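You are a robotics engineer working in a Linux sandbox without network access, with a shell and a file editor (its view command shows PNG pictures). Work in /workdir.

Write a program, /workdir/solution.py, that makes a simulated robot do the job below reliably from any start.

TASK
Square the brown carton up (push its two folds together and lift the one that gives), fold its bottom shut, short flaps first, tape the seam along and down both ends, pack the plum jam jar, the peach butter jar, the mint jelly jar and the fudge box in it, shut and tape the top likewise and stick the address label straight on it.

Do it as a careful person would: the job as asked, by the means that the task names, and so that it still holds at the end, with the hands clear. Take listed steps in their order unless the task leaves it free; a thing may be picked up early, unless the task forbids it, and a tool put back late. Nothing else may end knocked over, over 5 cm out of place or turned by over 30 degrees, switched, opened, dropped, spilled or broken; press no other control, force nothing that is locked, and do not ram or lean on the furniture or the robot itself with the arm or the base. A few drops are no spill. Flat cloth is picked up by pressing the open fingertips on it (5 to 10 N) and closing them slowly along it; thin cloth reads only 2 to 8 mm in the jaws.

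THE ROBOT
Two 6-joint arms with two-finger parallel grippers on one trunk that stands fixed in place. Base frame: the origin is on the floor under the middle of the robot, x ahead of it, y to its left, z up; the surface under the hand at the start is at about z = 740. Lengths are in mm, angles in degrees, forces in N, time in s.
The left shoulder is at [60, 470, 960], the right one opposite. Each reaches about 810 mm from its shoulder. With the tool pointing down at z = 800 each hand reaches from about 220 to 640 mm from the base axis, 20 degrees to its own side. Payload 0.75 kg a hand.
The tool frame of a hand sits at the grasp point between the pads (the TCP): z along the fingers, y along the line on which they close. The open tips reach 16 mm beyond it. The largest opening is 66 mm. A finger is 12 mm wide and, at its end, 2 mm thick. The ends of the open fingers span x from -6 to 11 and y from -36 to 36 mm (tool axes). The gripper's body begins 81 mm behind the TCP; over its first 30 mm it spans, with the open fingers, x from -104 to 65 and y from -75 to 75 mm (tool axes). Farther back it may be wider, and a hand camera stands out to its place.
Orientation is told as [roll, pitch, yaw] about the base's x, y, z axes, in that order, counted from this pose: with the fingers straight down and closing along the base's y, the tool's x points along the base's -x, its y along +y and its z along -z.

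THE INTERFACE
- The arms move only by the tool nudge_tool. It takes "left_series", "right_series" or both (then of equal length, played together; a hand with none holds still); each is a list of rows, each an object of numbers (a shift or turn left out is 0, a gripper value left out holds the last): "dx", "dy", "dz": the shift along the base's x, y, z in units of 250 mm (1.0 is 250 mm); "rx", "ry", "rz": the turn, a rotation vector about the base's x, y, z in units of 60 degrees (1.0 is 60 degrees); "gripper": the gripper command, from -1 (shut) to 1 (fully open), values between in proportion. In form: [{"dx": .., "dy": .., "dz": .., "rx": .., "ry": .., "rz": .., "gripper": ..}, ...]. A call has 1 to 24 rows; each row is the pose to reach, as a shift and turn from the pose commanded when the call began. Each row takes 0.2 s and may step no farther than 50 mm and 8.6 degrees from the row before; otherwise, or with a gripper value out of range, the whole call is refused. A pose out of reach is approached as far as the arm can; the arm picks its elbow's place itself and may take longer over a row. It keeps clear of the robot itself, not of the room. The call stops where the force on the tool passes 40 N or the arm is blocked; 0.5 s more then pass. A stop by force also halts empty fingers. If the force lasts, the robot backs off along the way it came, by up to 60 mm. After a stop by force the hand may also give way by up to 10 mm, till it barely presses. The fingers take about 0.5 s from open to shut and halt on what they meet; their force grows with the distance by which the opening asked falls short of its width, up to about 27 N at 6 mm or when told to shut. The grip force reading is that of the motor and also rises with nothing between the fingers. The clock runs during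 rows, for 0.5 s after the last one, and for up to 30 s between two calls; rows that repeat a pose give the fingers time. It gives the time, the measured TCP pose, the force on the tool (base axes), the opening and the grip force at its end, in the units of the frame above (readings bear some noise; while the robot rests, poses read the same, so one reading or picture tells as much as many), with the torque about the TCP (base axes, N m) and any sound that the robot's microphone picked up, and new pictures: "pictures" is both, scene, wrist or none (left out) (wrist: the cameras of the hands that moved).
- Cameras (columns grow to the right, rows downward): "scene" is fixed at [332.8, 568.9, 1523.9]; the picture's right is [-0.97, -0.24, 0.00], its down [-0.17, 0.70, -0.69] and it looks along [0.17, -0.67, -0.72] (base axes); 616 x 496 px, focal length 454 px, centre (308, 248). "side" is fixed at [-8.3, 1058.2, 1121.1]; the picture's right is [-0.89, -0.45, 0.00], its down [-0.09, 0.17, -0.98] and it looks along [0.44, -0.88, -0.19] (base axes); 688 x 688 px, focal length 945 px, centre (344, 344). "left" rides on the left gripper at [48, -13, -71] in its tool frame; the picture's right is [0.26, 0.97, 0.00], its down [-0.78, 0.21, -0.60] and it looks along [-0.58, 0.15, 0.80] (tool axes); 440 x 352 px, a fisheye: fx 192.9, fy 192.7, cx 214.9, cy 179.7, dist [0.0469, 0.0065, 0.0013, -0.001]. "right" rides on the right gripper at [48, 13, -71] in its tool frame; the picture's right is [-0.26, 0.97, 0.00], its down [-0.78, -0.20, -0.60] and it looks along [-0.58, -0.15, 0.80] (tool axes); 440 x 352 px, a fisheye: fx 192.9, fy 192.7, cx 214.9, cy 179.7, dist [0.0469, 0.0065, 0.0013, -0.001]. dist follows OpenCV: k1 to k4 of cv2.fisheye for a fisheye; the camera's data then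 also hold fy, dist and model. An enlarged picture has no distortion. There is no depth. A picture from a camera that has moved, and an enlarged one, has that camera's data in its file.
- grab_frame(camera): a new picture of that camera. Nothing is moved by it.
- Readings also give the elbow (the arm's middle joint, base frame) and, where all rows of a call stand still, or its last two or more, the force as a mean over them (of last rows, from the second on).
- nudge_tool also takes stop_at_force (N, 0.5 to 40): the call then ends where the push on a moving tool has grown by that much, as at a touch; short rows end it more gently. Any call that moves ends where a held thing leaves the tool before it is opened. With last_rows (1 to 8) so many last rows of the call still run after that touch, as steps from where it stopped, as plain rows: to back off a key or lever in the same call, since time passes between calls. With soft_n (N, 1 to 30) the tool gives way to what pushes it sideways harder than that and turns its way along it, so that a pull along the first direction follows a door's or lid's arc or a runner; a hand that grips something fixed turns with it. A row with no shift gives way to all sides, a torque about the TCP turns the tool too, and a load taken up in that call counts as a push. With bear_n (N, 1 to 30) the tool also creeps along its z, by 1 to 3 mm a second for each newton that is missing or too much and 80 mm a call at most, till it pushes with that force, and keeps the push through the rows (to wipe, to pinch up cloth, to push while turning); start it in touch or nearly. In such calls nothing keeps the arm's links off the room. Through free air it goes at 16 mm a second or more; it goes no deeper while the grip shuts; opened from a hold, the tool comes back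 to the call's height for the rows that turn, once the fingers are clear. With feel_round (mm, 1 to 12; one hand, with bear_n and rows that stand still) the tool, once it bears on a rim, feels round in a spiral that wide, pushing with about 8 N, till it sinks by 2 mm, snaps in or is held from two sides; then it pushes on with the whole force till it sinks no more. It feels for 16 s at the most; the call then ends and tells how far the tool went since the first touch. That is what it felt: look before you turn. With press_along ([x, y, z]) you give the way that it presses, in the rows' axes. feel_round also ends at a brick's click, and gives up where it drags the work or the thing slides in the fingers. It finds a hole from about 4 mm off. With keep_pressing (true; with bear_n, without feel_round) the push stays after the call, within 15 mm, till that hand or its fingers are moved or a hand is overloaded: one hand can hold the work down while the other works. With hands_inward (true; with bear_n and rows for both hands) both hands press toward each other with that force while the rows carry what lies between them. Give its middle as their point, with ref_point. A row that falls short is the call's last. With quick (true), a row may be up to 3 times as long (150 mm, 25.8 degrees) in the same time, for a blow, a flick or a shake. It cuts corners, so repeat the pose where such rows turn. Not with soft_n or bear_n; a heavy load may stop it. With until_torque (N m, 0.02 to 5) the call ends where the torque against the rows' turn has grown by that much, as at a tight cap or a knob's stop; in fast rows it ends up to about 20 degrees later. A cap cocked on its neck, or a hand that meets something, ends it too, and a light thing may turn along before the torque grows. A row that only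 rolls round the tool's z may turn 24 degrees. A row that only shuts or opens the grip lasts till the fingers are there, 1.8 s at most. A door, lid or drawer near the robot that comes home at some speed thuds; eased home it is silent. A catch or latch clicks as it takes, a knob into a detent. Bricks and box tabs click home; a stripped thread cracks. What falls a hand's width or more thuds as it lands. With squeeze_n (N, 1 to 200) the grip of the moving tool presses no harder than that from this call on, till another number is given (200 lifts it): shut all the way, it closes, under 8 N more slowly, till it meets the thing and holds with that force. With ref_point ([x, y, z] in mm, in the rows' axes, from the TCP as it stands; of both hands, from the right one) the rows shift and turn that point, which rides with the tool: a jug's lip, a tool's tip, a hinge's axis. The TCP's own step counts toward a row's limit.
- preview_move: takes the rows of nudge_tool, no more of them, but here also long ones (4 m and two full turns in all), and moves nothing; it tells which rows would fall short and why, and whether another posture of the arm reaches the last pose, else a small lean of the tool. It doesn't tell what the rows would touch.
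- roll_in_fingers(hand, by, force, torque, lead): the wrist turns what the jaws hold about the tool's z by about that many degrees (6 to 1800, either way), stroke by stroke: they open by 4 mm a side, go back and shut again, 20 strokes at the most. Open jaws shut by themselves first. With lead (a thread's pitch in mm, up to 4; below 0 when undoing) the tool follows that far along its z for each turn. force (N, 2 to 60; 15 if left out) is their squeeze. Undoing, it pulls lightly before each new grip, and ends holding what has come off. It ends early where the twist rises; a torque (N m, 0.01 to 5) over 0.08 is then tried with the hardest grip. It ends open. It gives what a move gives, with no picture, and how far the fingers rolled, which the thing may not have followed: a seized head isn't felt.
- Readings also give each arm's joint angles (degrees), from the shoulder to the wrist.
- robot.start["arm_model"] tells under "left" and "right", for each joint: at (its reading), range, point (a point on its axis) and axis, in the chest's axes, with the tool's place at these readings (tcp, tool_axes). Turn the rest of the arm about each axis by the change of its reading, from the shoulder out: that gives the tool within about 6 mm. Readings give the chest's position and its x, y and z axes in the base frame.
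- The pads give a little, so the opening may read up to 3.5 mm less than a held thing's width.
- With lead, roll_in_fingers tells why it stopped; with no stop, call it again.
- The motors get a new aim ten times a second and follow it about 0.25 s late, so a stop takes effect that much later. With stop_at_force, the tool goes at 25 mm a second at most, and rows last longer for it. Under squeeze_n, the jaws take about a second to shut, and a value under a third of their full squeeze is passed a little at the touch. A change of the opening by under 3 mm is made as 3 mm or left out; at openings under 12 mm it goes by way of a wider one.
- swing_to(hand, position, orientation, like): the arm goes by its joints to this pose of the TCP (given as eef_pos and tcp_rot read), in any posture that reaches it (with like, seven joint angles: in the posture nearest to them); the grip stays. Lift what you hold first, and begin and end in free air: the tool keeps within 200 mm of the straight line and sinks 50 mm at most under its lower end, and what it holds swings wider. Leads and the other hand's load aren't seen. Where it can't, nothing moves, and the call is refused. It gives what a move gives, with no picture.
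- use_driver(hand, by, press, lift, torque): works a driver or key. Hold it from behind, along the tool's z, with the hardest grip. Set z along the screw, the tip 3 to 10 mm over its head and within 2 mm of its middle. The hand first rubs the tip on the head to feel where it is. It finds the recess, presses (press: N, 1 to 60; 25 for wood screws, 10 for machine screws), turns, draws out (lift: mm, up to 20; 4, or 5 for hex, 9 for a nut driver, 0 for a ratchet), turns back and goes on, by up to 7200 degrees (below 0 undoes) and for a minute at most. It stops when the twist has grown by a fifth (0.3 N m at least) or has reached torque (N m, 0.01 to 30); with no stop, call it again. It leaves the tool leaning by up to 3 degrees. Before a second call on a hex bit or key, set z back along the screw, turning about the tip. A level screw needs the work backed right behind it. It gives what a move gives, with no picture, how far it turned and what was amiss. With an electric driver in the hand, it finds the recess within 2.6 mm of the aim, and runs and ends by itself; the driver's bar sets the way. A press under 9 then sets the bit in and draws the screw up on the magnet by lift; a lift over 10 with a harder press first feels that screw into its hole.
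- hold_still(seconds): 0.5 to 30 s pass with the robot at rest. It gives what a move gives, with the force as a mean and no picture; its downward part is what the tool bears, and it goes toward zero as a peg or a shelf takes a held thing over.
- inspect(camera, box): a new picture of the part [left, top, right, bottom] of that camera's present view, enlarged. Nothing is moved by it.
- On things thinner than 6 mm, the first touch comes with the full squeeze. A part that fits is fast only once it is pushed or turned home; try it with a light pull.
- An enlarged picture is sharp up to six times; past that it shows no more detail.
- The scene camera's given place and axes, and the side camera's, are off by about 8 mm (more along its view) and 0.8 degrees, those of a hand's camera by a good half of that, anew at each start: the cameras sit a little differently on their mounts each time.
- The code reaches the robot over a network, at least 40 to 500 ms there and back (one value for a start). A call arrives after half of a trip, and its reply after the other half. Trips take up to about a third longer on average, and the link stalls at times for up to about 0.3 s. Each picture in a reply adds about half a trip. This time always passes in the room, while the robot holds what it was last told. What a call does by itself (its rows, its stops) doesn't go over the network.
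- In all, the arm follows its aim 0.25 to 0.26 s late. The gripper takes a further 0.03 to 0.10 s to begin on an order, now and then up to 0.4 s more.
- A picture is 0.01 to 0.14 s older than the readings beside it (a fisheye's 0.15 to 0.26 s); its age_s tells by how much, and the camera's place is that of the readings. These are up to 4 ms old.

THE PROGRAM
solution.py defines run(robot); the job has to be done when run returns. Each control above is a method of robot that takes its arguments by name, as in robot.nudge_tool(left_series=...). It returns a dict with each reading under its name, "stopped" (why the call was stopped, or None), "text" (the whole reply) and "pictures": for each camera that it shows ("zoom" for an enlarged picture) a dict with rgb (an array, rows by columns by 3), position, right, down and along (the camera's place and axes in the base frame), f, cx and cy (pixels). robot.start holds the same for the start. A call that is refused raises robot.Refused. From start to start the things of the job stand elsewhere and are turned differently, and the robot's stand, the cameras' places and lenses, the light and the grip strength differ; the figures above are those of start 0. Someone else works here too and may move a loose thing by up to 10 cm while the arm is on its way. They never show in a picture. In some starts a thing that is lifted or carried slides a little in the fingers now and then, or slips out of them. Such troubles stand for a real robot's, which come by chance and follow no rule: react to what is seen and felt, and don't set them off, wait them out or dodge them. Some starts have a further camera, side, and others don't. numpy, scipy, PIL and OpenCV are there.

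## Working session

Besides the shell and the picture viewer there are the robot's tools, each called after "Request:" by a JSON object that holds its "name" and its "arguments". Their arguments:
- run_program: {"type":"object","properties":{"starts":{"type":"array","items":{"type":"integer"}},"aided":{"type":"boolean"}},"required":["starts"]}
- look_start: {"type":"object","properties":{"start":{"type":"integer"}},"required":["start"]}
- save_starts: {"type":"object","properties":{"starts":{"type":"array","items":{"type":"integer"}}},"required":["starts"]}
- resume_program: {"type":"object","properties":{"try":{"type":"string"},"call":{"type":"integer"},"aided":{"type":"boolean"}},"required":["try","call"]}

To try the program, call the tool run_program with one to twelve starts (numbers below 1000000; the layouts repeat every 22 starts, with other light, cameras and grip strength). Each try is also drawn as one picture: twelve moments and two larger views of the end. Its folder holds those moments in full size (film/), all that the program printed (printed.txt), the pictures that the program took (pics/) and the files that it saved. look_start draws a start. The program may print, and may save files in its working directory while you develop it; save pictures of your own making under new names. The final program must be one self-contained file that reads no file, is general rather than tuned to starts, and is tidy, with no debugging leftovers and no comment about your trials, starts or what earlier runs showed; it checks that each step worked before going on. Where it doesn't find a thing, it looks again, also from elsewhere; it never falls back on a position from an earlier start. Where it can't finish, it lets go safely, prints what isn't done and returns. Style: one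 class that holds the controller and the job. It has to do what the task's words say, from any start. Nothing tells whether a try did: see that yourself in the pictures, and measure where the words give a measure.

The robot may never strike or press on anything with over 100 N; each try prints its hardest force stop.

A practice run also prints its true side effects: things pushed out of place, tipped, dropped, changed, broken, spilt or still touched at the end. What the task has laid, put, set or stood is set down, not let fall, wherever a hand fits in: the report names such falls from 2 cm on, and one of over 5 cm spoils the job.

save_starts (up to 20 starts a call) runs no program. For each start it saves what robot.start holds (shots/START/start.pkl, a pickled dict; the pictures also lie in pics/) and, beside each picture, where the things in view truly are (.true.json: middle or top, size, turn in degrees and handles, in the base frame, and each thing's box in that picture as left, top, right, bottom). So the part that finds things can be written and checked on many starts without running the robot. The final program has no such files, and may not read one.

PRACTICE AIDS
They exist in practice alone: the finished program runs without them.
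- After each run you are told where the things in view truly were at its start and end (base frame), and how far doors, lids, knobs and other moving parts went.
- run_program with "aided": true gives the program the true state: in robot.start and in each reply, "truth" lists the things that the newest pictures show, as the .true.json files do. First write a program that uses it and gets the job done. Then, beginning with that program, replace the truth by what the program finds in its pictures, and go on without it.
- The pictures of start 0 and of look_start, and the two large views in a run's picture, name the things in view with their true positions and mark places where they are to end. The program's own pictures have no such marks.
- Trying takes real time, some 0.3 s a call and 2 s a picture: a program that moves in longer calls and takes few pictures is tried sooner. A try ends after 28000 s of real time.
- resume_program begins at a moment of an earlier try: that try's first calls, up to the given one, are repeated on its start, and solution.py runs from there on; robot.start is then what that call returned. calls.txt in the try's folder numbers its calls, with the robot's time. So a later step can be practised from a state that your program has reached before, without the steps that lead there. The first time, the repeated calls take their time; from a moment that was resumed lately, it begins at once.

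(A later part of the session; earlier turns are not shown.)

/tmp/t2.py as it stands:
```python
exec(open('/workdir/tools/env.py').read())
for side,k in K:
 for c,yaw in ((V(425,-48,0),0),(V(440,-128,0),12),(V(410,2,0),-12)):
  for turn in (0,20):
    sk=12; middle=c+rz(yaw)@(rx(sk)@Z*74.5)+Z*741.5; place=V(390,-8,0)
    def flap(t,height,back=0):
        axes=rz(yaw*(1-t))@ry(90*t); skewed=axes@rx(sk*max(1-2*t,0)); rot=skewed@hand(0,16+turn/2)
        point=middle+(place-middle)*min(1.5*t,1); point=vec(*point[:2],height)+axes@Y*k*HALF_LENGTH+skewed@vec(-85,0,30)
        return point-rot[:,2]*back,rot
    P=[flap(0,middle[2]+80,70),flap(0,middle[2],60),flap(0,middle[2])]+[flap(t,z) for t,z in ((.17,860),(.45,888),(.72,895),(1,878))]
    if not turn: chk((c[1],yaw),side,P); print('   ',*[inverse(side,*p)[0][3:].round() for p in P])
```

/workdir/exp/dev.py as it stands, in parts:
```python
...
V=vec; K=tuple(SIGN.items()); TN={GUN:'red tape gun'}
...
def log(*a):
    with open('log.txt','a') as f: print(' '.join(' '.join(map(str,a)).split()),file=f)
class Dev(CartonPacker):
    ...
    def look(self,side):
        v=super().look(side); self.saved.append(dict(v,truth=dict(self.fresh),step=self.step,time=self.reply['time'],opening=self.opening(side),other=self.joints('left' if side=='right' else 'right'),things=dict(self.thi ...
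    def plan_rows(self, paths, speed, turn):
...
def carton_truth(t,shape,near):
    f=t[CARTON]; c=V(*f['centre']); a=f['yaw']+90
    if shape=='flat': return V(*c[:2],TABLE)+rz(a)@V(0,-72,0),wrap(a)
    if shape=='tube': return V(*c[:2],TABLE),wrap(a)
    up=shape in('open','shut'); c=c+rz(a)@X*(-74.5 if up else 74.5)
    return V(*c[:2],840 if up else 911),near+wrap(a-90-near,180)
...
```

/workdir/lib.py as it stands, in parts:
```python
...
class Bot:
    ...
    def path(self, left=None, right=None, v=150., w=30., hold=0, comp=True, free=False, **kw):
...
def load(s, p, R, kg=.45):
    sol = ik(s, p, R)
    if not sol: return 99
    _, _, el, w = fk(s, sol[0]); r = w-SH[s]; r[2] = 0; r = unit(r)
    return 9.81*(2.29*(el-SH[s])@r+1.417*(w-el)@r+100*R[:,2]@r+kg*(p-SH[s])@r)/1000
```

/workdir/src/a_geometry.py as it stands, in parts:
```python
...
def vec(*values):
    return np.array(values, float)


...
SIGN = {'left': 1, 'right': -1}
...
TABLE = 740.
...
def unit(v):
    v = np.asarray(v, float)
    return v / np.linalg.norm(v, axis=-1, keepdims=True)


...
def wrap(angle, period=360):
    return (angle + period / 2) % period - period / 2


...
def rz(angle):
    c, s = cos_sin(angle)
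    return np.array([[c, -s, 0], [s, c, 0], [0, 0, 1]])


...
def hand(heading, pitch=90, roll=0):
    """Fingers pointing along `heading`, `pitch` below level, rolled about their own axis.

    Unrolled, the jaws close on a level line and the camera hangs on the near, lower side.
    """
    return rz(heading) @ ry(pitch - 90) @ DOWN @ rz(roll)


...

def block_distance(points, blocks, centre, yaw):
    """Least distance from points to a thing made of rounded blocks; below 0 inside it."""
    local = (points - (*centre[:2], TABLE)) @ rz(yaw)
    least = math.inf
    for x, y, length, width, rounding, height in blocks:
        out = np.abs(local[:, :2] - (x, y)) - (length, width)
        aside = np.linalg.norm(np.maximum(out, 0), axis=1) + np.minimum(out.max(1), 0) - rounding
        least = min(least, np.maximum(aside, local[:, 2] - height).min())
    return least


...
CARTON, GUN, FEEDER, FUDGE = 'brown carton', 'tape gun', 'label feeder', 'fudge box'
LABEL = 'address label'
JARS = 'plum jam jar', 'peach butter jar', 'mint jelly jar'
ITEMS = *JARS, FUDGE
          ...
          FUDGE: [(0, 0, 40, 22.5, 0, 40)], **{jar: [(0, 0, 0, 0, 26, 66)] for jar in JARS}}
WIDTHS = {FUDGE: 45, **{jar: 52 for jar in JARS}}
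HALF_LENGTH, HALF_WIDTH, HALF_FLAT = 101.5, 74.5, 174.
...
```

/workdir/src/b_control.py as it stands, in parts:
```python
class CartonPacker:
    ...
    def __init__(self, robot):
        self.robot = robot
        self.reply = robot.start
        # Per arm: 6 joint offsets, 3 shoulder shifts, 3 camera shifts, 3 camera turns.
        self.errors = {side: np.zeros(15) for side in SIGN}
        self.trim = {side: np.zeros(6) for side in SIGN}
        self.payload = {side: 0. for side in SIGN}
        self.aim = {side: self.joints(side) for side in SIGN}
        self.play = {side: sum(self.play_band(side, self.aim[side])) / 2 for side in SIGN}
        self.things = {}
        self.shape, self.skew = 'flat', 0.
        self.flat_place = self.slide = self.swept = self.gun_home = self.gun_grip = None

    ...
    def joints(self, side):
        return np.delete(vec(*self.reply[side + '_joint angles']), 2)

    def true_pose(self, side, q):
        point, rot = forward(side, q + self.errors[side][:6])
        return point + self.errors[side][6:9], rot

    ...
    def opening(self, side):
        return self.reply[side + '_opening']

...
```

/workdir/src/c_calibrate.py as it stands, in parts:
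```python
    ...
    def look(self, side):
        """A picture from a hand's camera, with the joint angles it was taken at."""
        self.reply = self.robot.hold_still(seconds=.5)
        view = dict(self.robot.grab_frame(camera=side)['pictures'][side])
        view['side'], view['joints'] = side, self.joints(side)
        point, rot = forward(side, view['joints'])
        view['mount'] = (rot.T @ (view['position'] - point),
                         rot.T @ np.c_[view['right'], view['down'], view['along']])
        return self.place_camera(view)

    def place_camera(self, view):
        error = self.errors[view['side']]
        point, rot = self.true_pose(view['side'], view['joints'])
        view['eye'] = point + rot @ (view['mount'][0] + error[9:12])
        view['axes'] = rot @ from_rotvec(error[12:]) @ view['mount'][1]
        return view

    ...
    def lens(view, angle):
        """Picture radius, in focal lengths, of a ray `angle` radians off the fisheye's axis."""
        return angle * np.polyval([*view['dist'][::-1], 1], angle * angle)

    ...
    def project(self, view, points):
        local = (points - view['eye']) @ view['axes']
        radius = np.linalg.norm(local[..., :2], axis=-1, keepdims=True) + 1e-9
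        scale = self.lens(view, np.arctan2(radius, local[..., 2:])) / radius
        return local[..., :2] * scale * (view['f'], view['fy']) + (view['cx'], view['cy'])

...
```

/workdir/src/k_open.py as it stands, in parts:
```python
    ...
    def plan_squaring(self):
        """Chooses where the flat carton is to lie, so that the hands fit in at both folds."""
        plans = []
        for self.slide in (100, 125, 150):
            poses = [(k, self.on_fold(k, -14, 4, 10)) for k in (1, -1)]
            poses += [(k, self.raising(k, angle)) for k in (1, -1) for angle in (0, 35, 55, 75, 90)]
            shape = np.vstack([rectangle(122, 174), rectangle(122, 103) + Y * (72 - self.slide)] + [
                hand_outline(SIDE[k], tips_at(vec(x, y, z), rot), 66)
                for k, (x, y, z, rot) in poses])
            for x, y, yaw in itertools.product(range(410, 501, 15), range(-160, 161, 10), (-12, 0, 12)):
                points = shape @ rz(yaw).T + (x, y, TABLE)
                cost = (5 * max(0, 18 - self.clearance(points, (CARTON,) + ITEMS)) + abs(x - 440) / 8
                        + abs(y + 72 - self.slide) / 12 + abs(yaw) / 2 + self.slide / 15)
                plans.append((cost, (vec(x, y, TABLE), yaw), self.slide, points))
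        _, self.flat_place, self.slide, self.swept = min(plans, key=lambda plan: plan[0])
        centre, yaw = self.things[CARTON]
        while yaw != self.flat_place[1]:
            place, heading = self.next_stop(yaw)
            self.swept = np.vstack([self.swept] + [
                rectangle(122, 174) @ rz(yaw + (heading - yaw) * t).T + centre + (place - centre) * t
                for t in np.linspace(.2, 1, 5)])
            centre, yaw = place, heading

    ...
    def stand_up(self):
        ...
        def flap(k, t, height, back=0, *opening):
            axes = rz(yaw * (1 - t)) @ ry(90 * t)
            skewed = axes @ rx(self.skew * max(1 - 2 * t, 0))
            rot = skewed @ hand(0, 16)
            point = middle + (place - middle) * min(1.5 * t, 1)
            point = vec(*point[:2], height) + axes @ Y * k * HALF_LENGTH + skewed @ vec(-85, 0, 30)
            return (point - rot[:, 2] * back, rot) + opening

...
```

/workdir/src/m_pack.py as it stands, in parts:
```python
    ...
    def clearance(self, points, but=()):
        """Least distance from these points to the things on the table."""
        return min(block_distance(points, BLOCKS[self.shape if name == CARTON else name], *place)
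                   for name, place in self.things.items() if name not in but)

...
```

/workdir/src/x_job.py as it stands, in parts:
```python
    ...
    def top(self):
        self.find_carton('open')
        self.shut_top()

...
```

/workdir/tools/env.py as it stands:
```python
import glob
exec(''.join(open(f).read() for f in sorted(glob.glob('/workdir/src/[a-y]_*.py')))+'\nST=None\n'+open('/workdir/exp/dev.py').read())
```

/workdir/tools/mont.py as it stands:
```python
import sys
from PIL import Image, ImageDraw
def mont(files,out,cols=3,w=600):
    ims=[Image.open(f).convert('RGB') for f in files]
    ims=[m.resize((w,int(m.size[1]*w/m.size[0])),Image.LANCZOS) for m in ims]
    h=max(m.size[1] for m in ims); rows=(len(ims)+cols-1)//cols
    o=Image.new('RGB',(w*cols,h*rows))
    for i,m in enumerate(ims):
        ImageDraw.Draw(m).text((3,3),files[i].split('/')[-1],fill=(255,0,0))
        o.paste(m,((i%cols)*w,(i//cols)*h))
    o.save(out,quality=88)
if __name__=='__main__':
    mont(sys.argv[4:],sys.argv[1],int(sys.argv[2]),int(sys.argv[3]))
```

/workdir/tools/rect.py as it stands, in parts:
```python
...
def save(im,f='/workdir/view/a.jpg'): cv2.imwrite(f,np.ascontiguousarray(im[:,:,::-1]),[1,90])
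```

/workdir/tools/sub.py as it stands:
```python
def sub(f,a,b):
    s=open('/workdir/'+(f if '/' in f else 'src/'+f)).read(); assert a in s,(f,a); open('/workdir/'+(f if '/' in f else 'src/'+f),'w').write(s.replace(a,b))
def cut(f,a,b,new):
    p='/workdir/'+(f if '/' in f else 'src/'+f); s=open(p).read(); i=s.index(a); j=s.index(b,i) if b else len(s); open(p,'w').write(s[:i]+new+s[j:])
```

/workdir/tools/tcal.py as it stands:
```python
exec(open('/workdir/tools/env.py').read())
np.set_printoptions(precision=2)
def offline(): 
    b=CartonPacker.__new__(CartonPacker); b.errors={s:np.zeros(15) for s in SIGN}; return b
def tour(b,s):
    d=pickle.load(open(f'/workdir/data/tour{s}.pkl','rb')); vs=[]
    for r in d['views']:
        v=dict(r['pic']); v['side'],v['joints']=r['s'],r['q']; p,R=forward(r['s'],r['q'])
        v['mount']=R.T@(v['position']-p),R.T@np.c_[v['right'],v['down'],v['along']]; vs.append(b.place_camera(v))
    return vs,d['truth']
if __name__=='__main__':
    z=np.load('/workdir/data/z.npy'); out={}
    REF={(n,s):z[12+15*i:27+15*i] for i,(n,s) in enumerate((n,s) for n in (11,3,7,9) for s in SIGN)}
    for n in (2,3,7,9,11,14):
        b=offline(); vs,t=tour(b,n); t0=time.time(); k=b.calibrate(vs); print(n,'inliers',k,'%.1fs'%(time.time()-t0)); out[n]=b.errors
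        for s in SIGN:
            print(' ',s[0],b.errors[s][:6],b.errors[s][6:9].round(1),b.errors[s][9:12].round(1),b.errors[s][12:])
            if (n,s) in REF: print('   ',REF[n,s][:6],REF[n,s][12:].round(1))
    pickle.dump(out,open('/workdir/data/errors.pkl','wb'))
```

```bash
cd /workdir && sed -i 's/rot=skewed@hand(0,16+turn\/2)/rot=axes@hand(0,17)/; s/for c,yaw in .*/for c,yaw in ((V(425,-48,0),0),(V(440,-128,0),8),(V(440,-128,0),0),(V(440,-128,0),-8),(V(410,-28,0),8),(V(440,52,0),-8),(V(425,52,0),8)):/; s/; print(.   .*//' /tmp/t2.py && python3 /tmp/t2.py
```

```text
(np.float64(-48.0), 0) left reach 595 load 9.9 | A room 15 bend 57 | B room -17 bend 57
(np.float64(-128.0), 8) left reach 595 load 10.4 | A room 5 bend 67 | B room -17 bend 67
(np.float64(-128.0), 0) left reach 595 load 10.0 | A room 13 bend 61 | B room -17 bend 61
(np.float64(-128.0), -8) left reach 595 load 9.9 | A room 15 bend 54 | B room -17 bend 54
(np.float64(-28.0), 8) left reach 595 load 9.9 | A room 15 bend 63 | B room -17 bend 63
(np.float64(52.0), -8) left reach 595 load 9.9 | A room 15 bend 45 | B room -17 bend 45
(np.float64(52.0), 8) left reach 595 load 9.9 | A room 15 bend 59 | B room -17 bend 59
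(np.float64(-48.0), 0) right reach 585 load 9.6 | A room 15 bend 50 | B room -16 bend 50
(np.float64(-128.0), 8) right reach 585 load 9.6 | A room -1 bend 38 | B room -16 bend 38
(np.float64(-128.0), 0) right reach 585 load 9.6 | A room 4 bend 46 | B room -16 bend 46
(np.float64(-128.0), -8) right reach 585 load 9.6 | A room 10 bend 53 | B room -16 bend 53
(np.float64(-28.0), 8) right reach 585 load 9.6 | A room 12 bend 45 | B room -16 bend 45
(np.float64(52.0), -8) right reach 585 load 9.6 | A room 19 bend 61 | B room -16 bend 61
(np.float64(52.0), 8) right reach 585 load 9.6 | A room 19 bend 48 | B room -16 bend 48
```

```bash
cd /workdir && python3 - <<'P'
exec(open('/workdir/tools/sub.py').read())
sub('k_open.py',"rot = skewed @ hand(0, 16)","rot = axes @ hand(0, 17)")
sub('k_open.py',"(-12, 0, 12)","(-8, 0, 8)")
sub('k_open.py',"""                cost = (5 * max(0, 18 - self.clearance(points, (CARTON,) + ITEMS)) + abs(x - 440) / 8
                        + abs(y + 72 - self.slide) / 12 + abs(yaw) / 2 + self.slide / 15)""","""                cost = (5 * max(0, 18 - self.clearance(points, (CARTON,) + ITEMS)) + abs(x - 445) / 6
                        + abs(y + 72 - self.slide + 4 * -yaw) / 10 + abs(yaw) / 2 + self.slide / 15)""")
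sub('k_open.py',"+ 4 * -yaw","- 4 * yaw")
P
./mk Aided survey bottom
```

```text
(no output)
```

Request:
{"name": "run_program", "arguments": {"starts": [0,5,14], "aided": true}}

```text
start 0: the program ran to its end; ended at 178 s after 121 calls; force stops 1, the hardest at 42 N; side effects: none; picture: runs/065_start0/film.png
truly, at the start (base frame, mm): brown carton middle [447.0, 60.0, 742.0], turned -79.0 degrees; plum jam jar middle [674.0, 227.0, 773.0], turned -86.0 degrees; brown carton inside top [406.0, 53.0, 816.0], turned -79.0 degrees; peach butter jar middle [618.0, 63.0, 773.0], turned -141.0 degrees; mint jelly jar middle [595.0, -428.0, 773.0], turned 21.0 degrees; fudge box middle [455.0, -438.0, 760.0], turned -142.0 degrees; address label middle [457.0, 285.0, 815.0], turned -54.0 degrees; brown carton left bottom flap middle [362.0, 72.0, 748.0], turned to 0.0 degrees (shut 90.0, open 0.0); brown carton front bottom flap middle [363.0, 44.0, 742.0], turned to 0.0 degrees (shut 90.0, open 0.0); brown carton back bottom flap middle [391.0, -98.0, 751.0], turned to 0.0 degrees (shut 90.0, open 0.0); brown carton left wall middle [442.0, 88.0, 748.0], turned to 2.0 degrees (shut 90.0, open 0.0); red tape gun middle [439.0, -263.0, 769.0], turned 6.0 degrees; brown carton back wall middle [474.0, -82.0, 751.0], turned to 178.0 degrees (shut 90.0, open 0.0); brown carton left top flap middle [522.0, 103.0, 748.0], turned to 0.0 degrees (shut 90.0, open 0.0); label feeder middle [479.0, 301.0, 777.0], turned -54.0 degrees; brown carton front top flap middle [531.0, 76.0, 742.0], turned to 0.0 degrees (shut 90.0, open 0.0)
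truly, at the end (base frame, mm): brown carton middle [426.0, 36.0, 742.0], turned -79.0 degrees; plum jam jar middle [674.0, 227.0, 773.0], turned -86.0 degrees; brown carton inside top [385.0, 28.0, 816.0], turned -79.0 degrees; peach butter jar middle [618.0, 63.0, 773.0], turned -141.0 degrees; mint jelly jar middle [595.0, -428.0, 773.0], turned 21.0 degrees; fudge box middle [455.0, -438.0, 760.0], turned -142.0 degrees; address label middle [458.0, 285.0, 815.0], turned -54.0 degrees; brown carton back bottom flap middle [370.0, -122.0, 751.0], turned to 0.0 degrees (shut 90.0, open 0.0); brown carton left bottom flap middle [341.0, 48.0, 748.0], turned to 0.0 degrees (shut 90.0, open 0.0); red tape gun middle [439.0, -271.0, 769.0], turned 4.0 degrees; label feeder middle [479.0, 301.0, 777.0], turned -54.0 degrees; brown carton back wall middle [454.0, -106.0, 751.0], turned to 178.0 degrees (shut 90.0, open 0.0); brown carton front bottom flap middle [343.0, 20.0, 742.0], turned to 0.0 degrees (shut 90.0, open 0.0); brown carton left wall middle [421.0, 63.0, 748.0], turned to 2.0 degrees (shut 90.0, open 0.0); brown carton left top flap middle [501.0, 79.0, 748.0], turned to 0.0 degrees (shut 90.0, open 0.0); brown carton back top flap middle [537.0, -90.0, 751.0], turned to 0.0 degrees (shut 90.0, open 0.0)
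truly, parts that move: brown carton left bottom flap turns from 90 (shut) to 0 (open) degrees: 0 at the start, 0 to 0 on the way, 0 at the end; brown carton front bottom flap turns from 90 (shut) to 0 (open) degrees: 0 at the start, 0 to 0 on the way, 0 at the end; brown carton back bottom flap turns from 90 (shut) to 0 (open) degrees: 0 at the start, 0 to 0 on the way, 0 at the end; brown carton left wall turns from 90 (shut) to 0 (open) degrees: 2 at the start, 2 to 2 on the way, 2 at the end; brown carton back wall turns from 90 (shut) to 0 (open) degrees: 178 at the start, 178 to 178 on the way, 178 at the end; brown carton left top flap turns from 90 (shut) to 0 (open) degrees: 0 at the start, 0 to 0 on the way, 0 at the end; brown carton front top flap turns from 90 (shut) to 0 (open) degrees: 0 at the start, 0 to 0 on the way, 0 at the end; brown carton back top flap turns from 90 (shut) to 0 (open) degrees: 0 at the start, 0 to 0 on the way, 0 at the end
FAILED in open Unfinished('not squared')

start 5: the program ran to its end; ended at 179 s after 139 calls; force stops 1, the hardest at 40 N; side effects: none; picture: runs/065_start5/film.png
truly, at the start (base frame, mm): brown carton middle [465.0, 182.0, 742.0], turned -90.0 degrees; plum jam jar middle [648.0, 325.0, 773.0], turned -102.0 degrees; brown carton inside top [423.0, 182.0, 816.0], turned -90.0 degrees; peach butter jar middle [493.0, 345.0, 773.0], turned -11.0 degrees; mint jelly jar middle [650.0, -309.0, 773.0], turned -155.0 degrees; fudge box middle [527.0, -335.0, 760.0], turned -108.0 degrees; address label middle [415.0, 480.0, 815.0], turned -90.0 degrees; brown carton right bottom flap middle [384.0, 10.0, 744.0], turned to -0.0 degrees (shut 90.0, open 0.0); brown carton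 back bottom flap middle [380.0, 38.0, 751.0], turned to 0.0 degrees (shut 90.0, open 0.0); label feeder middle [441.0, 480.0, 777.0], turned -90.0 degrees; red tape gun middle [489.0, -163.0, 769.0], turned 6.0 degrees; brown carton back wall middle [465.0, 38.0, 751.0], turned to 178.0 degrees (shut 90.0, open 0.0); brown carton left wall middle [465.0, 210.0, 748.0], turned to 2.0 degrees (shut 90.0, open 0.0); brown carton left bottom flap middle [384.0, 210.0, 748.0], turned to 0.0 degrees (shut 90.0, open 0.0); brown carton left top flap middle [546.0, 210.0, 748.0], turned to 0.0 degrees (shut 90.0, open 0.0); brown carton back top flap middle [550.0, 38.0, 751.0], turned to 0.0 degrees (shut 90.0, open 0.0)
truly, at the end (base frame, mm): brown carton middle [438.0, 99.0, 742.0], turned -84.0 degrees; plum jam jar middle [648.0, 325.0, 773.0], turned -102.0 degrees; brown carton inside top [396.0, 95.0, 816.0], turned -84.0 degrees; peach butter jar middle [595.0, 450.0, 773.0], turned 35.0 degrees; mint jelly jar middle [650.0, -309.0, 773.0], turned -155.0 degrees; fudge box middle [527.0, -335.0, 760.0], turned -108.0 degrees; address label middle [415.0, 480.0, 815.0], turned -90.0 degrees; brown carton back bottom flap middle [367.0, -53.0, 751.0], turned to 0.0 degrees (shut 90.0, open 0.0); brown carton right bottom flap middle [374.0, -80.0, 744.0], turned to -0.0 degrees (shut 90.0, open 0.0); brown carton left bottom flap middle [354.0, 119.0, 748.0], turned to 0.0 degrees (shut 90.0, open 0.0); brown carton back wall middle [452.0, -45.0, 751.0], turned to 178.0 degrees (shut 90.0, open 0.0); brown carton front bottom flap middle [353.0, 91.0, 742.0], turned to 0.0 degrees (shut 90.0, open 0.0); brown carton left wall middle [435.0, 127.0, 748.0],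 turned to 2.0 degrees (shut 90.0, open 0.0); red tape gun middle [492.0, -196.0, 769.0], turned -4.0 degrees; label feeder middle [441.0, 480.0, 777.0], turned -90.0 degrees; brown carton back top flap middle [537.0, -36.0, 751.0], turned to 0.0 degrees (shut 90.0, open 0.0)
truly, parts that move: brown carton right bottom flap turns from 90 (shut) to 0 (open) degrees: -0 at the start, -0 to -0 on the way, -0 at the end; brown carton back bottom flap turns from 90 (shut) to 0 (open) degrees: 0 at the start, 0 to 0 on the way, 0 at the end; brown carton back wall turns from 90 (shut) to 0 (open) degrees: 178 at the start, 178 to 178 on the way, 178 at the end; brown carton left wall turns from 90 (shut) to 0 (open) degrees: 2 at the start, 2 to 2 on the way, 2 at the end; brown carton left bottom flap turns from 90 (shut) to 0 (open) degrees: 0 at the start, 0 to 0 on the way, 0 at the end; brown carton left top flap turns from 90 (shut) to 0 (open) degrees: 0 at the start, 0 to 0 on the way, 0 at the end; brown carton back top flap turns from 90 (shut) to 0 (open) degrees: 0 at the start, 0 to 0 on the way, 0 at the end; brown carton front bottom flap turns from 90 (shut) to 0 (open) degrees: 0 at the start, 0 to 0 on the way, 0 at the end
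FAILED in open Unfinished('not squared')

start 14: the program ran to its end; ended at 183 s after 147 calls; force stops 0; side effects: none; picture: runs/065_start14/film.png
truly, at the start (base frame, mm): brown carton middle [386.0, 21.0, 742.0], turned 20.0 degrees; plum jam jar middle [642.0, 171.0, 773.0], turned -117.0 degrees; brown carton inside top [400.0, -19.0, 816.0], turned 20.0 degrees; peach butter jar middle [588.0, 284.0, 773.0], turned 141.0 degrees; mint jelly jar middle [664.0, -423.0, 773.0], turned -89.0 degrees; fudge box middle [474.0, -163.0, 760.0], turned 59.0 degrees; address label middle [354.0, 247.0, 815.0], turned -72.0 degrees; brown carton left bottom flap middle [387.0, -65.0, 748.0], turned to 0.0 degrees (shut 90.0, open 0.0); brown carton left wall middle [360.0, 11.0, 748.0], turned to 2.0 degrees (shut 90.0, open 0.0); brown carton front bottom flap middle [415.0, -59.0, 742.0], turned to 0.0 degrees (shut 90.0, open 0.0); brown carton left top flap middle [332.0, 88.0, 748.0], turned to 0.0 degrees (shut 90.0, open 0.0); brown carton front top flap middle [357.0, 101.0, 742.0], turned to 0.0 degrees (shut 90.0, open 0.0); red tape gun middle [439.0, -313.0, 769.0], turned 6.0 degrees; brown carton back bottom flap middle [551.0, -10.0, 751.0], turned to 0.0 degrees (shut 90.0, open 0.0); brown carton back wall middle [522.0, 70.0, 751.0], turned to 178.0 degrees (shut 90.0, open 0.0)
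truly, at the end (base frame, mm): brown carton middle [413.0, 30.0, 742.0], turned -69.0 degrees; plum jam jar middle [600.0, 404.0, 773.0], turned -117.0 degrees; brown carton inside top [374.0, 15.0, 816.0], turned -69.0 degrees; peach butter jar middle [588.0, 284.0, 773.0], turned 141.0 degrees; mint jelly jar middle [664.0, -423.0, 773.0], turned -89.0 degrees; fudge box middle [597.0, -520.0, 760.0], turned 15.0 degrees; address label middle [354.0, 247.0, 815.0], turned -72.0 degrees; label feeder middle [379.0, 255.0, 777.0], turned -72.0 degrees; brown carton back bottom flap middle [385.0, -136.0, 750.0], turned to 0.4 degrees (shut 90.0, open 0.0); brown carton left bottom flap middle [327.0, 27.0, 748.0], turned to 0.0 degrees (shut 90.0, open 0.0); red tape gun middle [439.0, -314.0, 769.0], turned 6.0 degrees; brown carton left wall middle [403.0, 56.0, 748.0], turned to 2.0 degrees (shut 90.0, open 0.0); brown carton front bottom flap middle [334.0, 0.0, 742.0], turned to 0.1 degrees (shut 90.0, open 0.0); brown carton back wall middle [464.0, -106.0, 751.0], turned to 178.0 degrees (shut 90.0, open 0.0); brown carton left top flap middle [479.0, 84.0, 748.0], turned to 0.4 degrees (shut 90.0, open 0.0); brown carton front top flap middle [493.0, 60.0, 742.0], turned to -0.0 degrees (shut 90.0, open 0.0)
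truly, parts that move: brown carton left bottom flap turns from 90 (shut) to 0 (open) degrees: 0 at the start, 0 to 0 on the way, 0 at the end; brown carton left wall turns from 90 (shut) to 0 (open) degrees: 2 at the start, 2 to 2 on the way, 2 at the end; brown carton front bottom flap turns from 90 (shut) to 0 (open) degrees: 0 at the start, 0 to 0.1 on the way, 0.1 at the end; brown carton left top flap turns from 90 (shut) to 0 (open) degrees: 0 at the start, 0 to 0.4 on the way, 0.4 at the end; brown carton front top flap turns from 90 (shut) to 0 (open) degrees: 0 at the start, 0 to 0 on the way, -0 at the end; brown carton back bottom flap turns from 90 (shut) to 0 (open) degrees: 0 at the start, 0 to 0.5 on the way, 0.4 at the end; brown carton back wall turns from 90 (shut) to 0 (open) degrees: 178 at the start, 178 to 178 on the way, 178 at the end; brown carton back top flap turns from 90 (shut) to 0 (open) degrees: 0 at the start, 0 to 0.6 on the way, 0.4 at the end
FAILED in open KeyError('brown carton')
```

```bash
cd /workdir; cat > lg <<'E'
#!/bin/bash
# usage: ./lg run start [from-step [width]]
f=/workdir/runs/$(printf %03d $1)_start$2/log.txt
sed -n "/^== ${3:-}/,\$p" $f | grep -v '^File\|^\^\|^~\|^self\.' | sed 's/\[ /[/g; s/brown carton//g' | cut -c1-${4:-170}
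E
chmod +x lg; for s in 0 5 14; do ./lg 65 $s lane | sed 's/ bbf.*//' | cut -c1-140; done
```

```text
== lane 104
== open 104
C flat [460.7 -10.7 740. ] 11.0 tilt 0
dragged | l e[7 -2 11] F[6 -1 4] o0 | r e[15 -2 15] F[10 0 8] o0
C flat [427.3 0.9 740. ] 9.0 tilt 0
! settle:344 ['stops so far: 1, the hardest at 42 N', 'stopped in row 1 (left hand): the force on the tool passed its limit at 42 N (the rea
down | l e[0 0 0] F[-1 0 2] o66 | r e[0 0 0] F[-3 -1 0] o66
! square:586 ['stops so far: 1, the hardest at 42 N']
in | l e[6 -3 10] F[-3 2 2] o66 | r e[5 2 6] F[2 2 2] o66
! square:588 ['stops so far: 1, the hardest at 42 N']
! square:590 ['stops so far: 1, the hardest at 42 N']
16 311 | l e[6 -1 10] F[-2 3 2] o66 | r e[7 4 12] F[-4 -2 1] o66
! square:595 ['stops so far: 1, the hardest at 42 N']
square | l e[6 -1 12] F[-3 2 4] o66 | r e[7 3 9] F[0 0 -3] o66
! square:597 ['stops so far: 1, the hardest at 42 N']
bent | l e[5 -1 9] F[-4 4 0] o66 | r e[6 3 10] F[5 4 0] o66
! square:599 ['stops so far: 1, the hardest at 42 N']
! square:600 ['stops so far: 1, the hardest at 42 N']
! watch:474 ['stops so far: 1, the hardest at 42 N']
C tube [426. 36. 740.] 11.0 tilt 0
Traceback (most recent call last): File "solution.py", line 1164, in run_steps self.step=n; log('==',n,round(self.reply['time'])); f(); self
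== lane 90
picked peach butter jar (15, 0, 0) | l e[-1 3 -2] F[1 0 -5] o51 | r e[3 1 3] F[-1 0 0] o66
aside peach butter jar [600. 440. 740.] | l e[0 2 4] F[0 -1 3] o51 | r e[3 1 3] F[-1 0 0] o66
== open 116
C flat [465. 110. 740.] 0.0 tilt 0
dragged | l e[10 -5 15] F[8 -3 7] o0 | r e[15 -1 17] F[9 6 6] o0
C flat [429.3 127. 740. ] 1.0 tilt 0
down | l e[1 -1 1] F[-7 2 13] o65 | r e[-1 1 0] F[6 5 -1] o66
in | l e[3 14 1] F[-13 19 23] o66 | r e[2 -1 2] F[5 4 -2] o66
16 327 | l e[6 9 2] F[-7 15 17] o66 | r e[1 -2 -2] F[-6 -5 1] o66
22 320 | l e[6 14 2] F[-9 16 17] o66 | r e[1 -2 -2] F[-5 -6 1] o66
! square:595 ['stops so far: 1, the hardest at 40 N', 'stopped in row 17 (left hand): the force on the tool passed its limit at 40 N (the re
square | l e[0 0 0] F[1 -4 2] o66 | r e[0 0 0] F[1 2 0] o66
! square:597 ['stops so far: 1, the hardest at 40 N']
bent | l e[6 2 6] F[-1 0 -2] o66 | r e[3 3 11] F[6 6 0] o66
! square:599 ['stops so far: 1, the hardest at 40 N']
! square:600 ['stops so far: 1, the hardest at 40 N']
! watch:474 ['stops so far: 1, the hardest at 40 N']
C tube [438. 99. 740.] 6.0 tilt 0
Traceback (most recent call last): File "solution.py", line 1164, in run_steps self.step=n; log('==',n,round(self.reply['time'])); f(); self
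== lane 90
picked plum jam jar (-30, 0, 0) | l e[-3 -1 -3] F[-1 0 -4] o51 | r e[2 0 2] F[-2 0 0] o66
aside plum jam jar [600. 400. 740.] | l e[1 2 0] F[2 0 -1] o51 | r e[2 0 2] F[-1 -1 0] o66
picked fudge box (59.0, 0, 0) | l e[3 1 3] F[2 -1 -1] o66 | r e[1 0 -1] F[0 0 -5] o44
aside fudge box [600. -520. 740.] | l e[3 0 5] F[0 -1 -2] o66 | r e[-1 -2 6] F[-4 1 4] o44
== open 136
C flat [453.7 45.6 740. ] 110.0 tilt 0 btf=0 fbf=0 ftf=0 lbf=0 ltf=0 lw=2 rtf=-0
dragged | l e[8 -1 16] F[-9 12 17] o0 | r e[15 2 17] F[8 2 6] o0
C flat [439.8 -36.3 740. ] 66.0 tilt 0
dragged | l e[6 0 15] F[-8 10 12] o0 | r e[15 1 17] F[8 2 7] o0
Traceback (most recent call last): File "solution.py", line 1164, in run_steps self.step=n; log('==',n,round(self.reply['time'])); f(); self
```

```bash
cd /workdir && ls runs/065_start0/film; tail -22 runs/065_start0/calls.txt | tr '\n' ';'; grep -n "self.settle(\*SIGN, within=1)" solution.py; python3 - <<'P'
import pickle,numpy as np
np.set_printoptions(precision=2,suppress=True,linewidth=150)
for s in (0,5,14):
    d=pickle.load(open(f'runs/065_start{s}/views.pkl','rb')); print(s); [print(v) for v in d['errors'].values()]
P
python3 tools/mont.py view/a.jpg 3 440 $(ls runs/065_start0/film/* | sed -n '9,11p')
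```

```text
00_0s.png
01_11s.png
02_31s.png
03_42s.png
04_54s.png
05_73s.png
06_88s.png
07_104s.png
08_118s.png
09_132s.png
10_162s.png
11_178s.png
100 138.3 s hold_still;101 138.5 s grab_frame;102 142.1 s nudge_tool;103 143.0 s nudge_tool;104 144.0 s nudge_tool;105 145.1 s nudge_tool;106 146.3 s nudge_tool;107 147.4 s nudge_tool;108 149.1 s nudge_tool;109 151.2 s nudge_tool;110 152.7 s nudge_tool;111 156.8 s nudge_tool;112 161.9 s nudge_tool;113 165.6 s nudge_tool;114 169.4 s nudge_tool;115 171.7 s swing_to;116 173.6 s swing_to;117 174.6 s nudge_tool;118 175.8 s hold_still;119 176.0 s grab_frame;120 177.3 s hold_still;121 177.6 s grab_frame;582:        self.settle(*SIGN, within=1)
584:        self.settle(*SIGN, within=1)
0
[-0.65 -0.29 -0.05  2.3  -0.68  1.73 -0.26  2.23 -2.69  0.1  -0.6  -3.3  -0.26  0.17 -0.02]
[-1.71 -0.27  0.34  4.8   0.34  2.34  0.26 -2.23  2.69  0.96  4.71 -7.28  0.05 -0.16  0.01]
5
[ 0.01 -0.11 -0.36  0.95 -1.41 -0.63 -0.03  1.13  0.87 -2.69  2.54  1.35 -0.57 -0.14 -0.01]
[-0.11 -0.16 -0.44 -0.29 -0.21  0.63  0.03 -1.13 -0.87 -0.11  0.49  2.15  0.28  0.02  0.01]
14
[ 0.85 -0.22 -0.17 -0.94 -0.73  2.71 -0.25  0.96 -1.15 -3.28  1.88  0.26 -0.14 -0.3  -0.04]
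[-0.19  0.19 -0.27 -0.69  1.66  2.77  0.25 -0.96  1.15 -1.66 -2.74 10.96  0.35  0.12  0.04]
```

View /workdir/view/a.jpg

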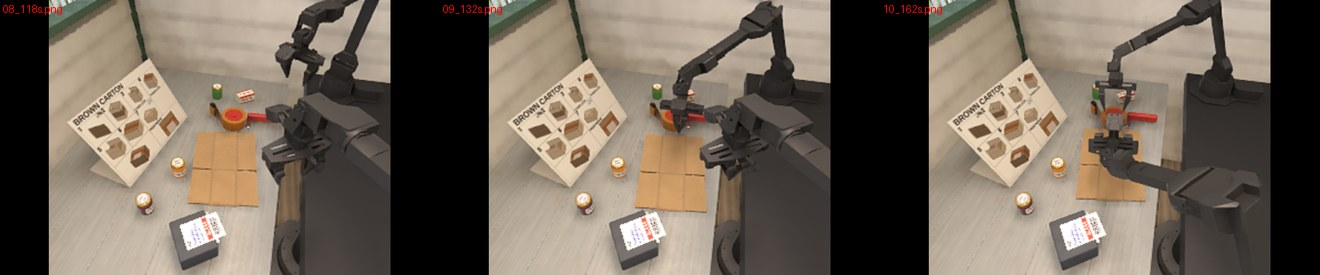

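```bash
cd /workdir && cat > tools/data.py <<'E'
import sys; sys.path.insert(0,'/workdir/tools')
exec(open('/workdir/tools/tcal.py').read().split("if __name__")[0]); from summ import truth as shot_truth
from PIL import Image
def run_views(run,s):
    d=pickle.load(open('/workdir/runs/%03d_start%d/views.pkl'%(run,s),'rb')); b=offline(); b.errors=d['errors']; return b,[b.place_camera(v) for v in d['views']]
def tours():
    E=pickle.load(open('/workdir/data/errors.pkl','rb'))
    for n in (2,3,14):
        b=offline(); b.errors=E[n]; vs,t=tour(b,n); yield n,b,vs,{**shot_truth(n),**t}
    for f in sorted(glob.glob('/workdir/runs/*/views.pkl')):
        r,s=f.split('/')[3].split('_start'); b,vs=run_views(int(r),int(s)); vs=[v for v in vs if v['by']=='survey'][:26]
        if vs and int(s) not in tours.seen:
            tours.seen.add(int(s)); t=dict(shot_truth(int(s)%22)) if int(s)<22 else {}
            for v in vs: t.update(v['truth'])
            yield int(s),b,vs,t
tours.seen={2,3,14}
def sheet(ims,cols,path='/workdir/view/a.jpg'):
    h,w=ims[0].shape[:2]; M=np.zeros((h*((len(ims)-1)//cols+1),w*cols,3),'u1')
    for i,m in enumerate(ims): M[i//cols*h:][:h,i%cols*w:][:,:w]=m if m.ndim==3 else m[...,None]
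    Image.fromarray(M).save(path,quality=88)
E
cat > /tmp/t3.py <<'E'
exec(open('/workdir/tools/data.py').read())
def ring(r,z,n=12,c=(0,0)): return np.array([[c[0]+r*math.cos(a),c[1]+r*math.sin(a),z] for a in np.linspace(0,6.28,n,endpoint=False)])
def line(x0,x1,y,z): return np.array([[x,y,z] for x in np.linspace(x0,x1,8)])
S={'carton':(CARTON,np.r_[line(-200,60,20,751),line(-200,60,-80,751)]),'roll':('red tape gun',ring(45,794,c=(33,7))),'hub':('red tape gun',ring(22,796,c=(33,7))),'handle':('red tape gun',line(-140,-40,-16,780)),
 'lab':(LABEL,np.r_[line(-10,30,48,815)]),'bar':(LABEL,np.r_[line(-31,-27,-14,815),line(27,31,-14,815)]),'feeder':(LABEL,line(-40,40,70,815)),'cream':(FUDGE,np.r_[line(-35,35,10,780),line(-35,35,-10,780)]),'stripe':(FUDGE,np.r_[line(-35,35,19,780),line(-35,35,-19,780)]),
 'gold':(JARS[1],ring(22,806)),'stick':(JARS[0],ring(12,806)),'plum':(JARS[0],ring(5,785)),'peach':(JARS[1],ring(5,785)),'mint':(JARS[2],ring(5,785))}
for n,b,vs,t in tours():
  for side in SIGN:
    def samp(P,side_on=False):
        o=[]
        for v in vs:
            if v['side']!=side: continue
            uv=b.project(v,P); ok=(np.linalg.norm(uv-(215,180),axis=1)<190)&(uv[:,1]>2)&(uv[:,1]<349)&(np.linalg.norm(P-v['eye'],axis=1)<620)
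            if side_on: ok&=unit(v['eye']-P)[:,2]<.62
            c=v['rgb'][uv[ok,1].round().astype(int),uv[ok,0].round().astype(int)]; o.append(np.log(c+4.))
        o=np.vstack(o); return np.c_[o[:,0]-o[:,1],o[:,2]-o[:,1],o.mean(1)]
    g=samp(np.array([[x,y,740] for x in range(330,650,20) for y in range(-600,600,20)])); g=g[g[:,2]>np.percentile(g[:,2],30)]; w=np.median(g,0); out='%d%s %s'%(n,side[0],(w*100).astype(int))
    for k,(name,P) in S.items():
        if name not in t: continue
        o=samp(P@rz(t[name]['yaw']).T+V(*t[name]['centre'][:2],0),k in('plum','peach','mint'))
        if len(o)>15: o=o[o[:,2]>=np.percentile(o[:,2],30)]; out+=' %s%s'%(k[:4],str(((np.median(o,0)-w)*100).astype(int).tolist()).replace(' ',''))
    print(out)
E
python3 /tmp/t3.py
```

```text
2l [  8 -11 494] cart[18,-26,-1] roll[39,-55,-27] hub[99,-10,-51] hand[81,-1,-27] lab[-4,7,49] bar[2,4,51] feed[-3,8,-40] gold[2,-3,14] stic[3,-2,24] plum[14,-29,0] peac[23,-62,-44]
2r [  6 -11 488] cart[17,-26,1] roll[37,-47,-25] hub[93,0,-42] hand[90,-2,-36] lab[-4,9,47] bar[5,6,57] crea[8,-4,35] stri[27,-7,-5] stic[2,0,43]
3l [  6 -11 487] cart[18,-28,-1] roll[37,-51,-23] hub[94,-11,-47] hand[79,-3,-35] lab[-3,6,60] bar[55,-5,-12] feed[-3,8,-35] gold[8,-14,15] stic[1,0,42] peac[16,-45,-11]
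3r [  4 -10 482] cart[19,-28,-9] roll[38,-56,-22] hub[92,-1,-39] hand[78,-1,-28] crea[5,-5,46] stri[56,-11,-35]
14l [  3  -6 502] cart[18,-27,-7] roll[43,-77,-53] hub[112,-8,-76] lab[-4,7,50] bar[63,-4,-4] feed[-3,7,-33] crea[2,-2,42] stri[36,-7,-13] gold[8,-17,1] stic[1,0,26] plum[29,-51,-70]
14r [  9 -13 485] cart[18,-27,3] roll[40,-70,-38] hub[100,-4,-57] hand[73,0,-30] lab[-5,8,59] bar[12,4,26] feed[-4,8,-22] crea[0,-1,50] stri[47,-6,-9] gold[2,-8,32] stic[0,1,43] plum[36,-65,-55] mint[14,-60,-75]
0l [  8 -10 509] cart[18,-27,-4] roll[38,-63,-36] hub[102,-11,-60] hand[0,1,-119] lab[-8,10,45] bar[58,-6,-13] feed[-2,6,-35] gold[9,-21,4] stic[-2,5,38] plum[17,-53,-66] peac[27,-67,-44]
0r [ 12 -13 501] cart[15,-24,2] roll[34,-57,-22] hub[84,0,-33] hand[71,0,-24] lab[-12,13,54] bar[17,6,21] feed[-5,10,-18] crea[-5,0,43] stri[53,-4,-21] gold[2,-12,22] stic[-5,5,46] peac[26,-66,-43] mint[4,-32,-4]
5l [ 12 -18 502] cart[10,-19,0] roll[32,-49,-27] hub[89,0,-45] hand[73,6,-28] lab[-12,18,53] bar[6,12,38] feed[-11,16,-34] crea[0,2,27] stri[7,3,33] gold[0,-10,15] stic[-6,7,37] mint[-22,-49,-43]
5r [  7 -11 486] cart[18,-26,-4] roll[37,-50,-24] hub[88,1,-37] hand[71,0,-16] crea[11,-6,27] stri[19,-3,30] gold[4,-8,43] stic[2,-1,44]
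```

```bash
cd /workdir && python3 - <<'P'
exec(open('/workdir/tools/sub.py').read())
sub('a_geometry.py','''    for x, y, length, width, rounding, height in blocks:
        out = np.abs(local[:, :2] - (x, y)) - (length, width)
        aside = np.linalg.norm(np.maximum(out, 0), axis=1) + np.minimum(out.max(1), 0) - rounding
        least = min(least, np.maximum(aside, local[:, 2] - height).min())
    return least
''','''    for *shape, height in blocks:
        least = min(least, np.maximum(outside(local, *shape), local[:, 2] - height).min())
    return least
''')
sub('a_geometry.py','def block_distance(','''def outside(points, x, y, half_x, half_y, rounding):
    """How far points lie outside a rounded rectangle, seen from above."""
    out = np.abs(points[..., :2] - (x, y)) - (half_x, half_y)
    return np.linalg.norm(np.maximum(out, 0), axis=-1) + np.minimum(out.max(-1), 0) - rounding


def level_grid(centre, half_x, half_y, step):
    x, y = (np.arange(-(half // step), half // step + 1) * step for half in (half_x, half_y))
    return np.stack(np.meshgrid(x, y, [0], indexing='ij'), -1)[:, :, 0] + centre


def block_distance(''')
sub('a_geometry.py','WIDTHS = {','''# Tints against the table: warmth (red over blue), redness and brightness, as logarithms.
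BROWN, ORANGE, RED, GOLD = (.45, 0, 0), (.9, 0, -.25), (.85, .8, -.35), (.45, 0, .1)
WHITE, CREAM, SLATE, SHADE = (-.08, 0, .45), (.08, 0, .4), (-.1, 0, -.35), (.45, 0, -.5)
# How each thing looks from above: layers of (height, [rounded rectangle and its tint]).
PATTERNS = {
    CARTON: [(749, [(0, 0, 122, 174, 0, BROWN), (86, 27, 36, 2.5, 0, SHADE),
                    (-86, 27, 36, 2.5, 0, SHADE)])],
    GUN: [(795, [(33, 7, 0, 0, 53, ORANGE), (33, 7, 0, 0, 36, RED)]),
          (775, [(-92, -17, 65, 13, 0, RED)])],
    LABEL: [(815, [(0, 26, 52, 52, 0, SLATE), (0, 0, 38, 57, 0, WHITE), (0, -14, 33, 6.5, 0, RED)])],
    FUDGE: [(780, [(0, 0, 40, 22.5, 0, RED), (0, 0, 40, 15.5, 0, CREAM)])],
    **{jar: [(806, [(0, 0, 0, 0, 25, GOLD), (0, 0, 0, 0, 17, WHITE)])] for jar in JARS}}
WIDTHS = {''')
sub('c_calibrate.py',"        view['side'], view['joints'] = side, self.joints(side)\n","        view.update(side=side, joints=self.joints(side), opening=self.opening(side))\n")
sub('exp/dev.py',"opening=self.opening(side),","")
sub('b_control.py',"        self.things = {}\n","        self.things = {}\n        self.table_tint = {side: np.zeros(3) for side in SIGN}\n")
P
cat > src/d_see.py <<'E'

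    # ------------------------------------------------------------------ seeing

    def unhidden(self, view):
        """Where a picture shows the room, and not the fingers or the rim of the lens."""
        rows, columns = view['rgb'].shape[:2]
        mask = np.zeros((rows, columns), np.uint8)
        cv2.circle(mask, (round(view['cx']), round(view['cy'])), 215, 1, -1)
        point, rot = self.true_pose(view['side'], view['joints'])
        for k in (1, -1):
            rings = np.array([[(x * half, k * (view['opening'] / 2 + y), z)
                               for x in (1, 0, -1) for y in (-2, thick)]
                              for z in np.linspace(19, -73, 14)
                              for half, thick in [np.minimum(vec(8, 4) + (16 - z) * vec(.32, .4), 27)]])
            pixels = self.project(view, point + rings @ rot.T).astype(np.int32)
            for pair in zip(pixels, pixels[1:]):
                cv2.fillConvexPoly(mask, cv2.convexHull(np.vstack(pair)), 0)
        return mask.astype(np.float32)

    def tints(self, view):
        """The picture as warmth, redness, brightness and a fourth layer that is 1 where it counts."""
        if 'tints' not in view:
            red, green, blue = np.moveaxis(np.log(view['rgb'].astype(np.float32) + 6), 2, 0)
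            mask, light = self.unhidden(view), (red + green + blue) / 3
            around = cv2.blur(light * mask, (101, 101)) / (cv2.blur(mask, (101, 101)) + 1e-6)
            view['tints'] = np.dstack([red - blue, 1.7 * (.58 * red - green + .42 * blue),
                                       light - around, mask])
        return view['tints'] - np.append(self.table_tint[view['side']], 0).astype(np.float32)

    def sample(self, view, image, points):
        """What an image of this view holds at a two-dimensional array of points."""
        return cv2.remap(image, self.project(view, points).astype(np.float32), None, cv2.INTER_LINEAR)

    def balance_colours(self, views):
        """Takes the table's own tint, as each camera shows it, for neutral."""
        table = level_grid(vec(480, 0, TABLE), 160, 560, 20)
        for side in SIGN:
            seen = np.vstack([self.sample(view, self.tints(view), table).reshape(-1, 4)
                              for view in views if view['side'] == side])
            self.table_tint[side] += np.median(seen[seen[:, 3] > .99, :3], axis=0) * (1, 1, 0)

    def top_view(self, views, grid):
        """The tints of a level grid of points, from the views that see each point best."""
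        total = np.zeros(grid.shape[:2] + (4,))
        for view in views:
            seen = self.sample(view, self.tints(view), grid)
            ray = view['eye'] - grid
            weight = (seen[..., 3] > .99) * (1e5 * ray[..., 2] / np.linalg.norm(ray, axis=2)**3 / 300)**2
            total += seen * weight[..., None]
        return (total[..., :3] / (total[..., 3:] + 1e-9)).astype(np.float32)

    @staticmethod
    def likeness(top, shapes, yaw, step):
        """For each point of a top view, how well a pattern laid there correlates with it."""
        size = max(math.hypot(abs(x) + a, abs(y) + b) + r for x, y, a, b, r, _ in shapes) + 12
        grid = level_grid(0, size, size, step) @ rz(yaw)
        pattern, mask = np.zeros(grid.shape, np.float32), np.zeros(grid.shape[:2], np.float32)
        for *shape, tint in shapes:
            distance = outside(grid, *shape)
            pattern += np.clip(.5 - distance / (step + 1), 0, 1)[..., None] * (tint - pattern)
            mask = np.maximum(mask, distance < size / 8)
        mask /= mask.sum()
        pattern -= (pattern * mask[..., None]).sum((0, 1))
        product = sum(cv2.filter2D(top[..., i], -1, pattern[..., i] * mask) for i in range(3))
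        variance = (cv2.filter2D(top * top, -1, mask) - cv2.filter2D(top, -1, mask)**2).sum(2)
        expected = (pattern**2 * mask[..., None]).sum()
        return product / np.sqrt(expected * (np.maximum(variance, 0) + expected / 8))

    def match_pattern(self, name, views, centre, span, yaws, step, avoid=()):
        """The (likeness, place, yaw) that fits a thing's pattern best within a span of a centre."""
        margin = 225 if name == CARTON else 175 if name == GUN else 100
        grid = level_grid(vec(*centre[:2], 0), span[0] + margin, span[1] + margin, step)
        allowed = outside(grid, *centre[:2], *span, 0) <= 0
        for place in avoid:
            allowed &= outside(grid, *place[:2], 0, 0, 45) > 0
        layers = [(self.top_view(views, grid + Z * z), shapes) for z, shapes in PATTERNS[name]]
        best = -1, centre, 0
        for yaw in yaws:
            fits = allowed * np.mean([self.likeness(*layer, yaw, step) for layer in layers], axis=0)
            if fits.max() > best[0]:
                best = fits.max(), grid[np.unravel_index(fits.argmax(), fits.shape)], yaw
        return best

    def locate(self, name, views, centre, span, yaws, avoid=()):
        """The same, first roughly and then to the millimetre."""
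        step = 5 if name in (CARTON, GUN) else 3
        _, centre, yaw = self.match_pattern(name, views, centre, span, yaws, step, avoid)
        yaws = [0] if name in JARS else yaw + np.arange(-6, 6.1, 1.5)
        fit, centre, yaw = self.match_pattern(name, views, centre, (9, 9), yaws, step / 3)
        return fit, vec(*centre[:2], PATTERNS[name][0][0]), yaw
E
cat > /tmp/t4.py <<'E'
exec(open('/workdir/tools/data.py').read())
ims=[]
for n,b,vs,t in tours():
    b.table_tint={s:np.zeros(3) for s in SIGN}
    for v in vs: v.setdefault('opening',66)
    t0=time.time(); b.balance_colours(vs); o=[]; C=V(500,-40,0); SP=(260,600)
    if n==14:
        for z in (749,806): ims.append((np.clip(b.top_view(vs,level_grid(V(500,-40,z),300,650,2))[::-1,::-1]*150+100,0,255)).astype('u1'))
        m=vs[0]['rgb']*(.5+.5*b.unhidden(vs[0]))[...,None]+(1-b.unhidden(vs[0]))[...,None]*V(80,0,0); ims.append(cv2.resize(m.astype('u1'),ims[0].shape[1::-1]))
    for name in (CARTON,GUN,LABEL,FUDGE):
        f,c,a=b.locate(name,vs,C,SP,range(0,180 if name in(CARTON,FUDGE) else 360,10)); tn=TN.get(name,name)
        tc,ta=(carton_truth(t,'flat',0) if name==CARTON else (V(*t[tn]['centre']),t[tn]['yaw'])) if tn in t else (c,a)
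        o.append('%s %.2f %s %.0f'%(name[:3],f,(c-tc)[:2].round().astype(int),wrap(a-ta,180)))
    av=[]
    for i in range(4):
        f,c,a=b.locate(JARS[0],vs,C,SP,[0],av); av.append(c); e=min((c-t[j]['centre'] for j in JARS if j in t),key=np.linalg.norm); o.append('j %.2f %s'%(f,e[:2].round().astype(int)))
    print(n,'%.0fs'%(time.time()-t0),' '.join(' | '.join(o).split()))
sheet(ims,2)
E
python3 /tmp/t4.py
```

```text
2 10s bro 0.82 [-2 5] 2 | tap 0.78 [3 6] 2 | add 0.77 [-8 5] 2 | fud 0.64 [2 8] 2 | j 0.60 [1 6] | j 0.59 [-6 7] | j 0.54 [-8 8] | j 0.36 [106 27]
3 10s bro 0.78 [0 1] 1 | tap 0.76 [1 3] 1 | add 0.79 [-2 2] 0 | fud 0.76 [-3 2] -0 | j 0.68 [-2 3] | j 0.62 [-5 2] | j 0.58 [-6 2] | j 0.47 [132 -63]
14 11s bro 0.73 [ 3 -4] 0 | tap 0.79 [ 1 -2] 1 | add 0.73 [ 4 -3] -1 | fud 0.81 [ 0 -4] -0 | j 0.58 [ 4 -4] | j 0.57 [ 4 -5] | j 0.56 [-1 -6] | j 0.41 [-284 264]
0 9s bro 0.75 [1 2] -1 | tap 0.77 [3 1] 1 | add 0.74 [4 0] -0 | fud 0.76 [0 0] 0 | j 0.58 [ 2 -1] | j 0.56 [ 2 -1] | j 0.57 [-2 -1] | j 0.44 [-165 -25]
5 9s bro 0.83 [ 7 -2] 0 | tap 0.72 [ 6 -2] 1 | add 0.76 [ 7 -1] 0 | fud 0.79 [ 4 -2] -0 | j 0.57 [ 8 -2] | j 0.55 [ 4 -4] | j 0.55 [ 6 -2] | j 0.36 [-126 -2]
```

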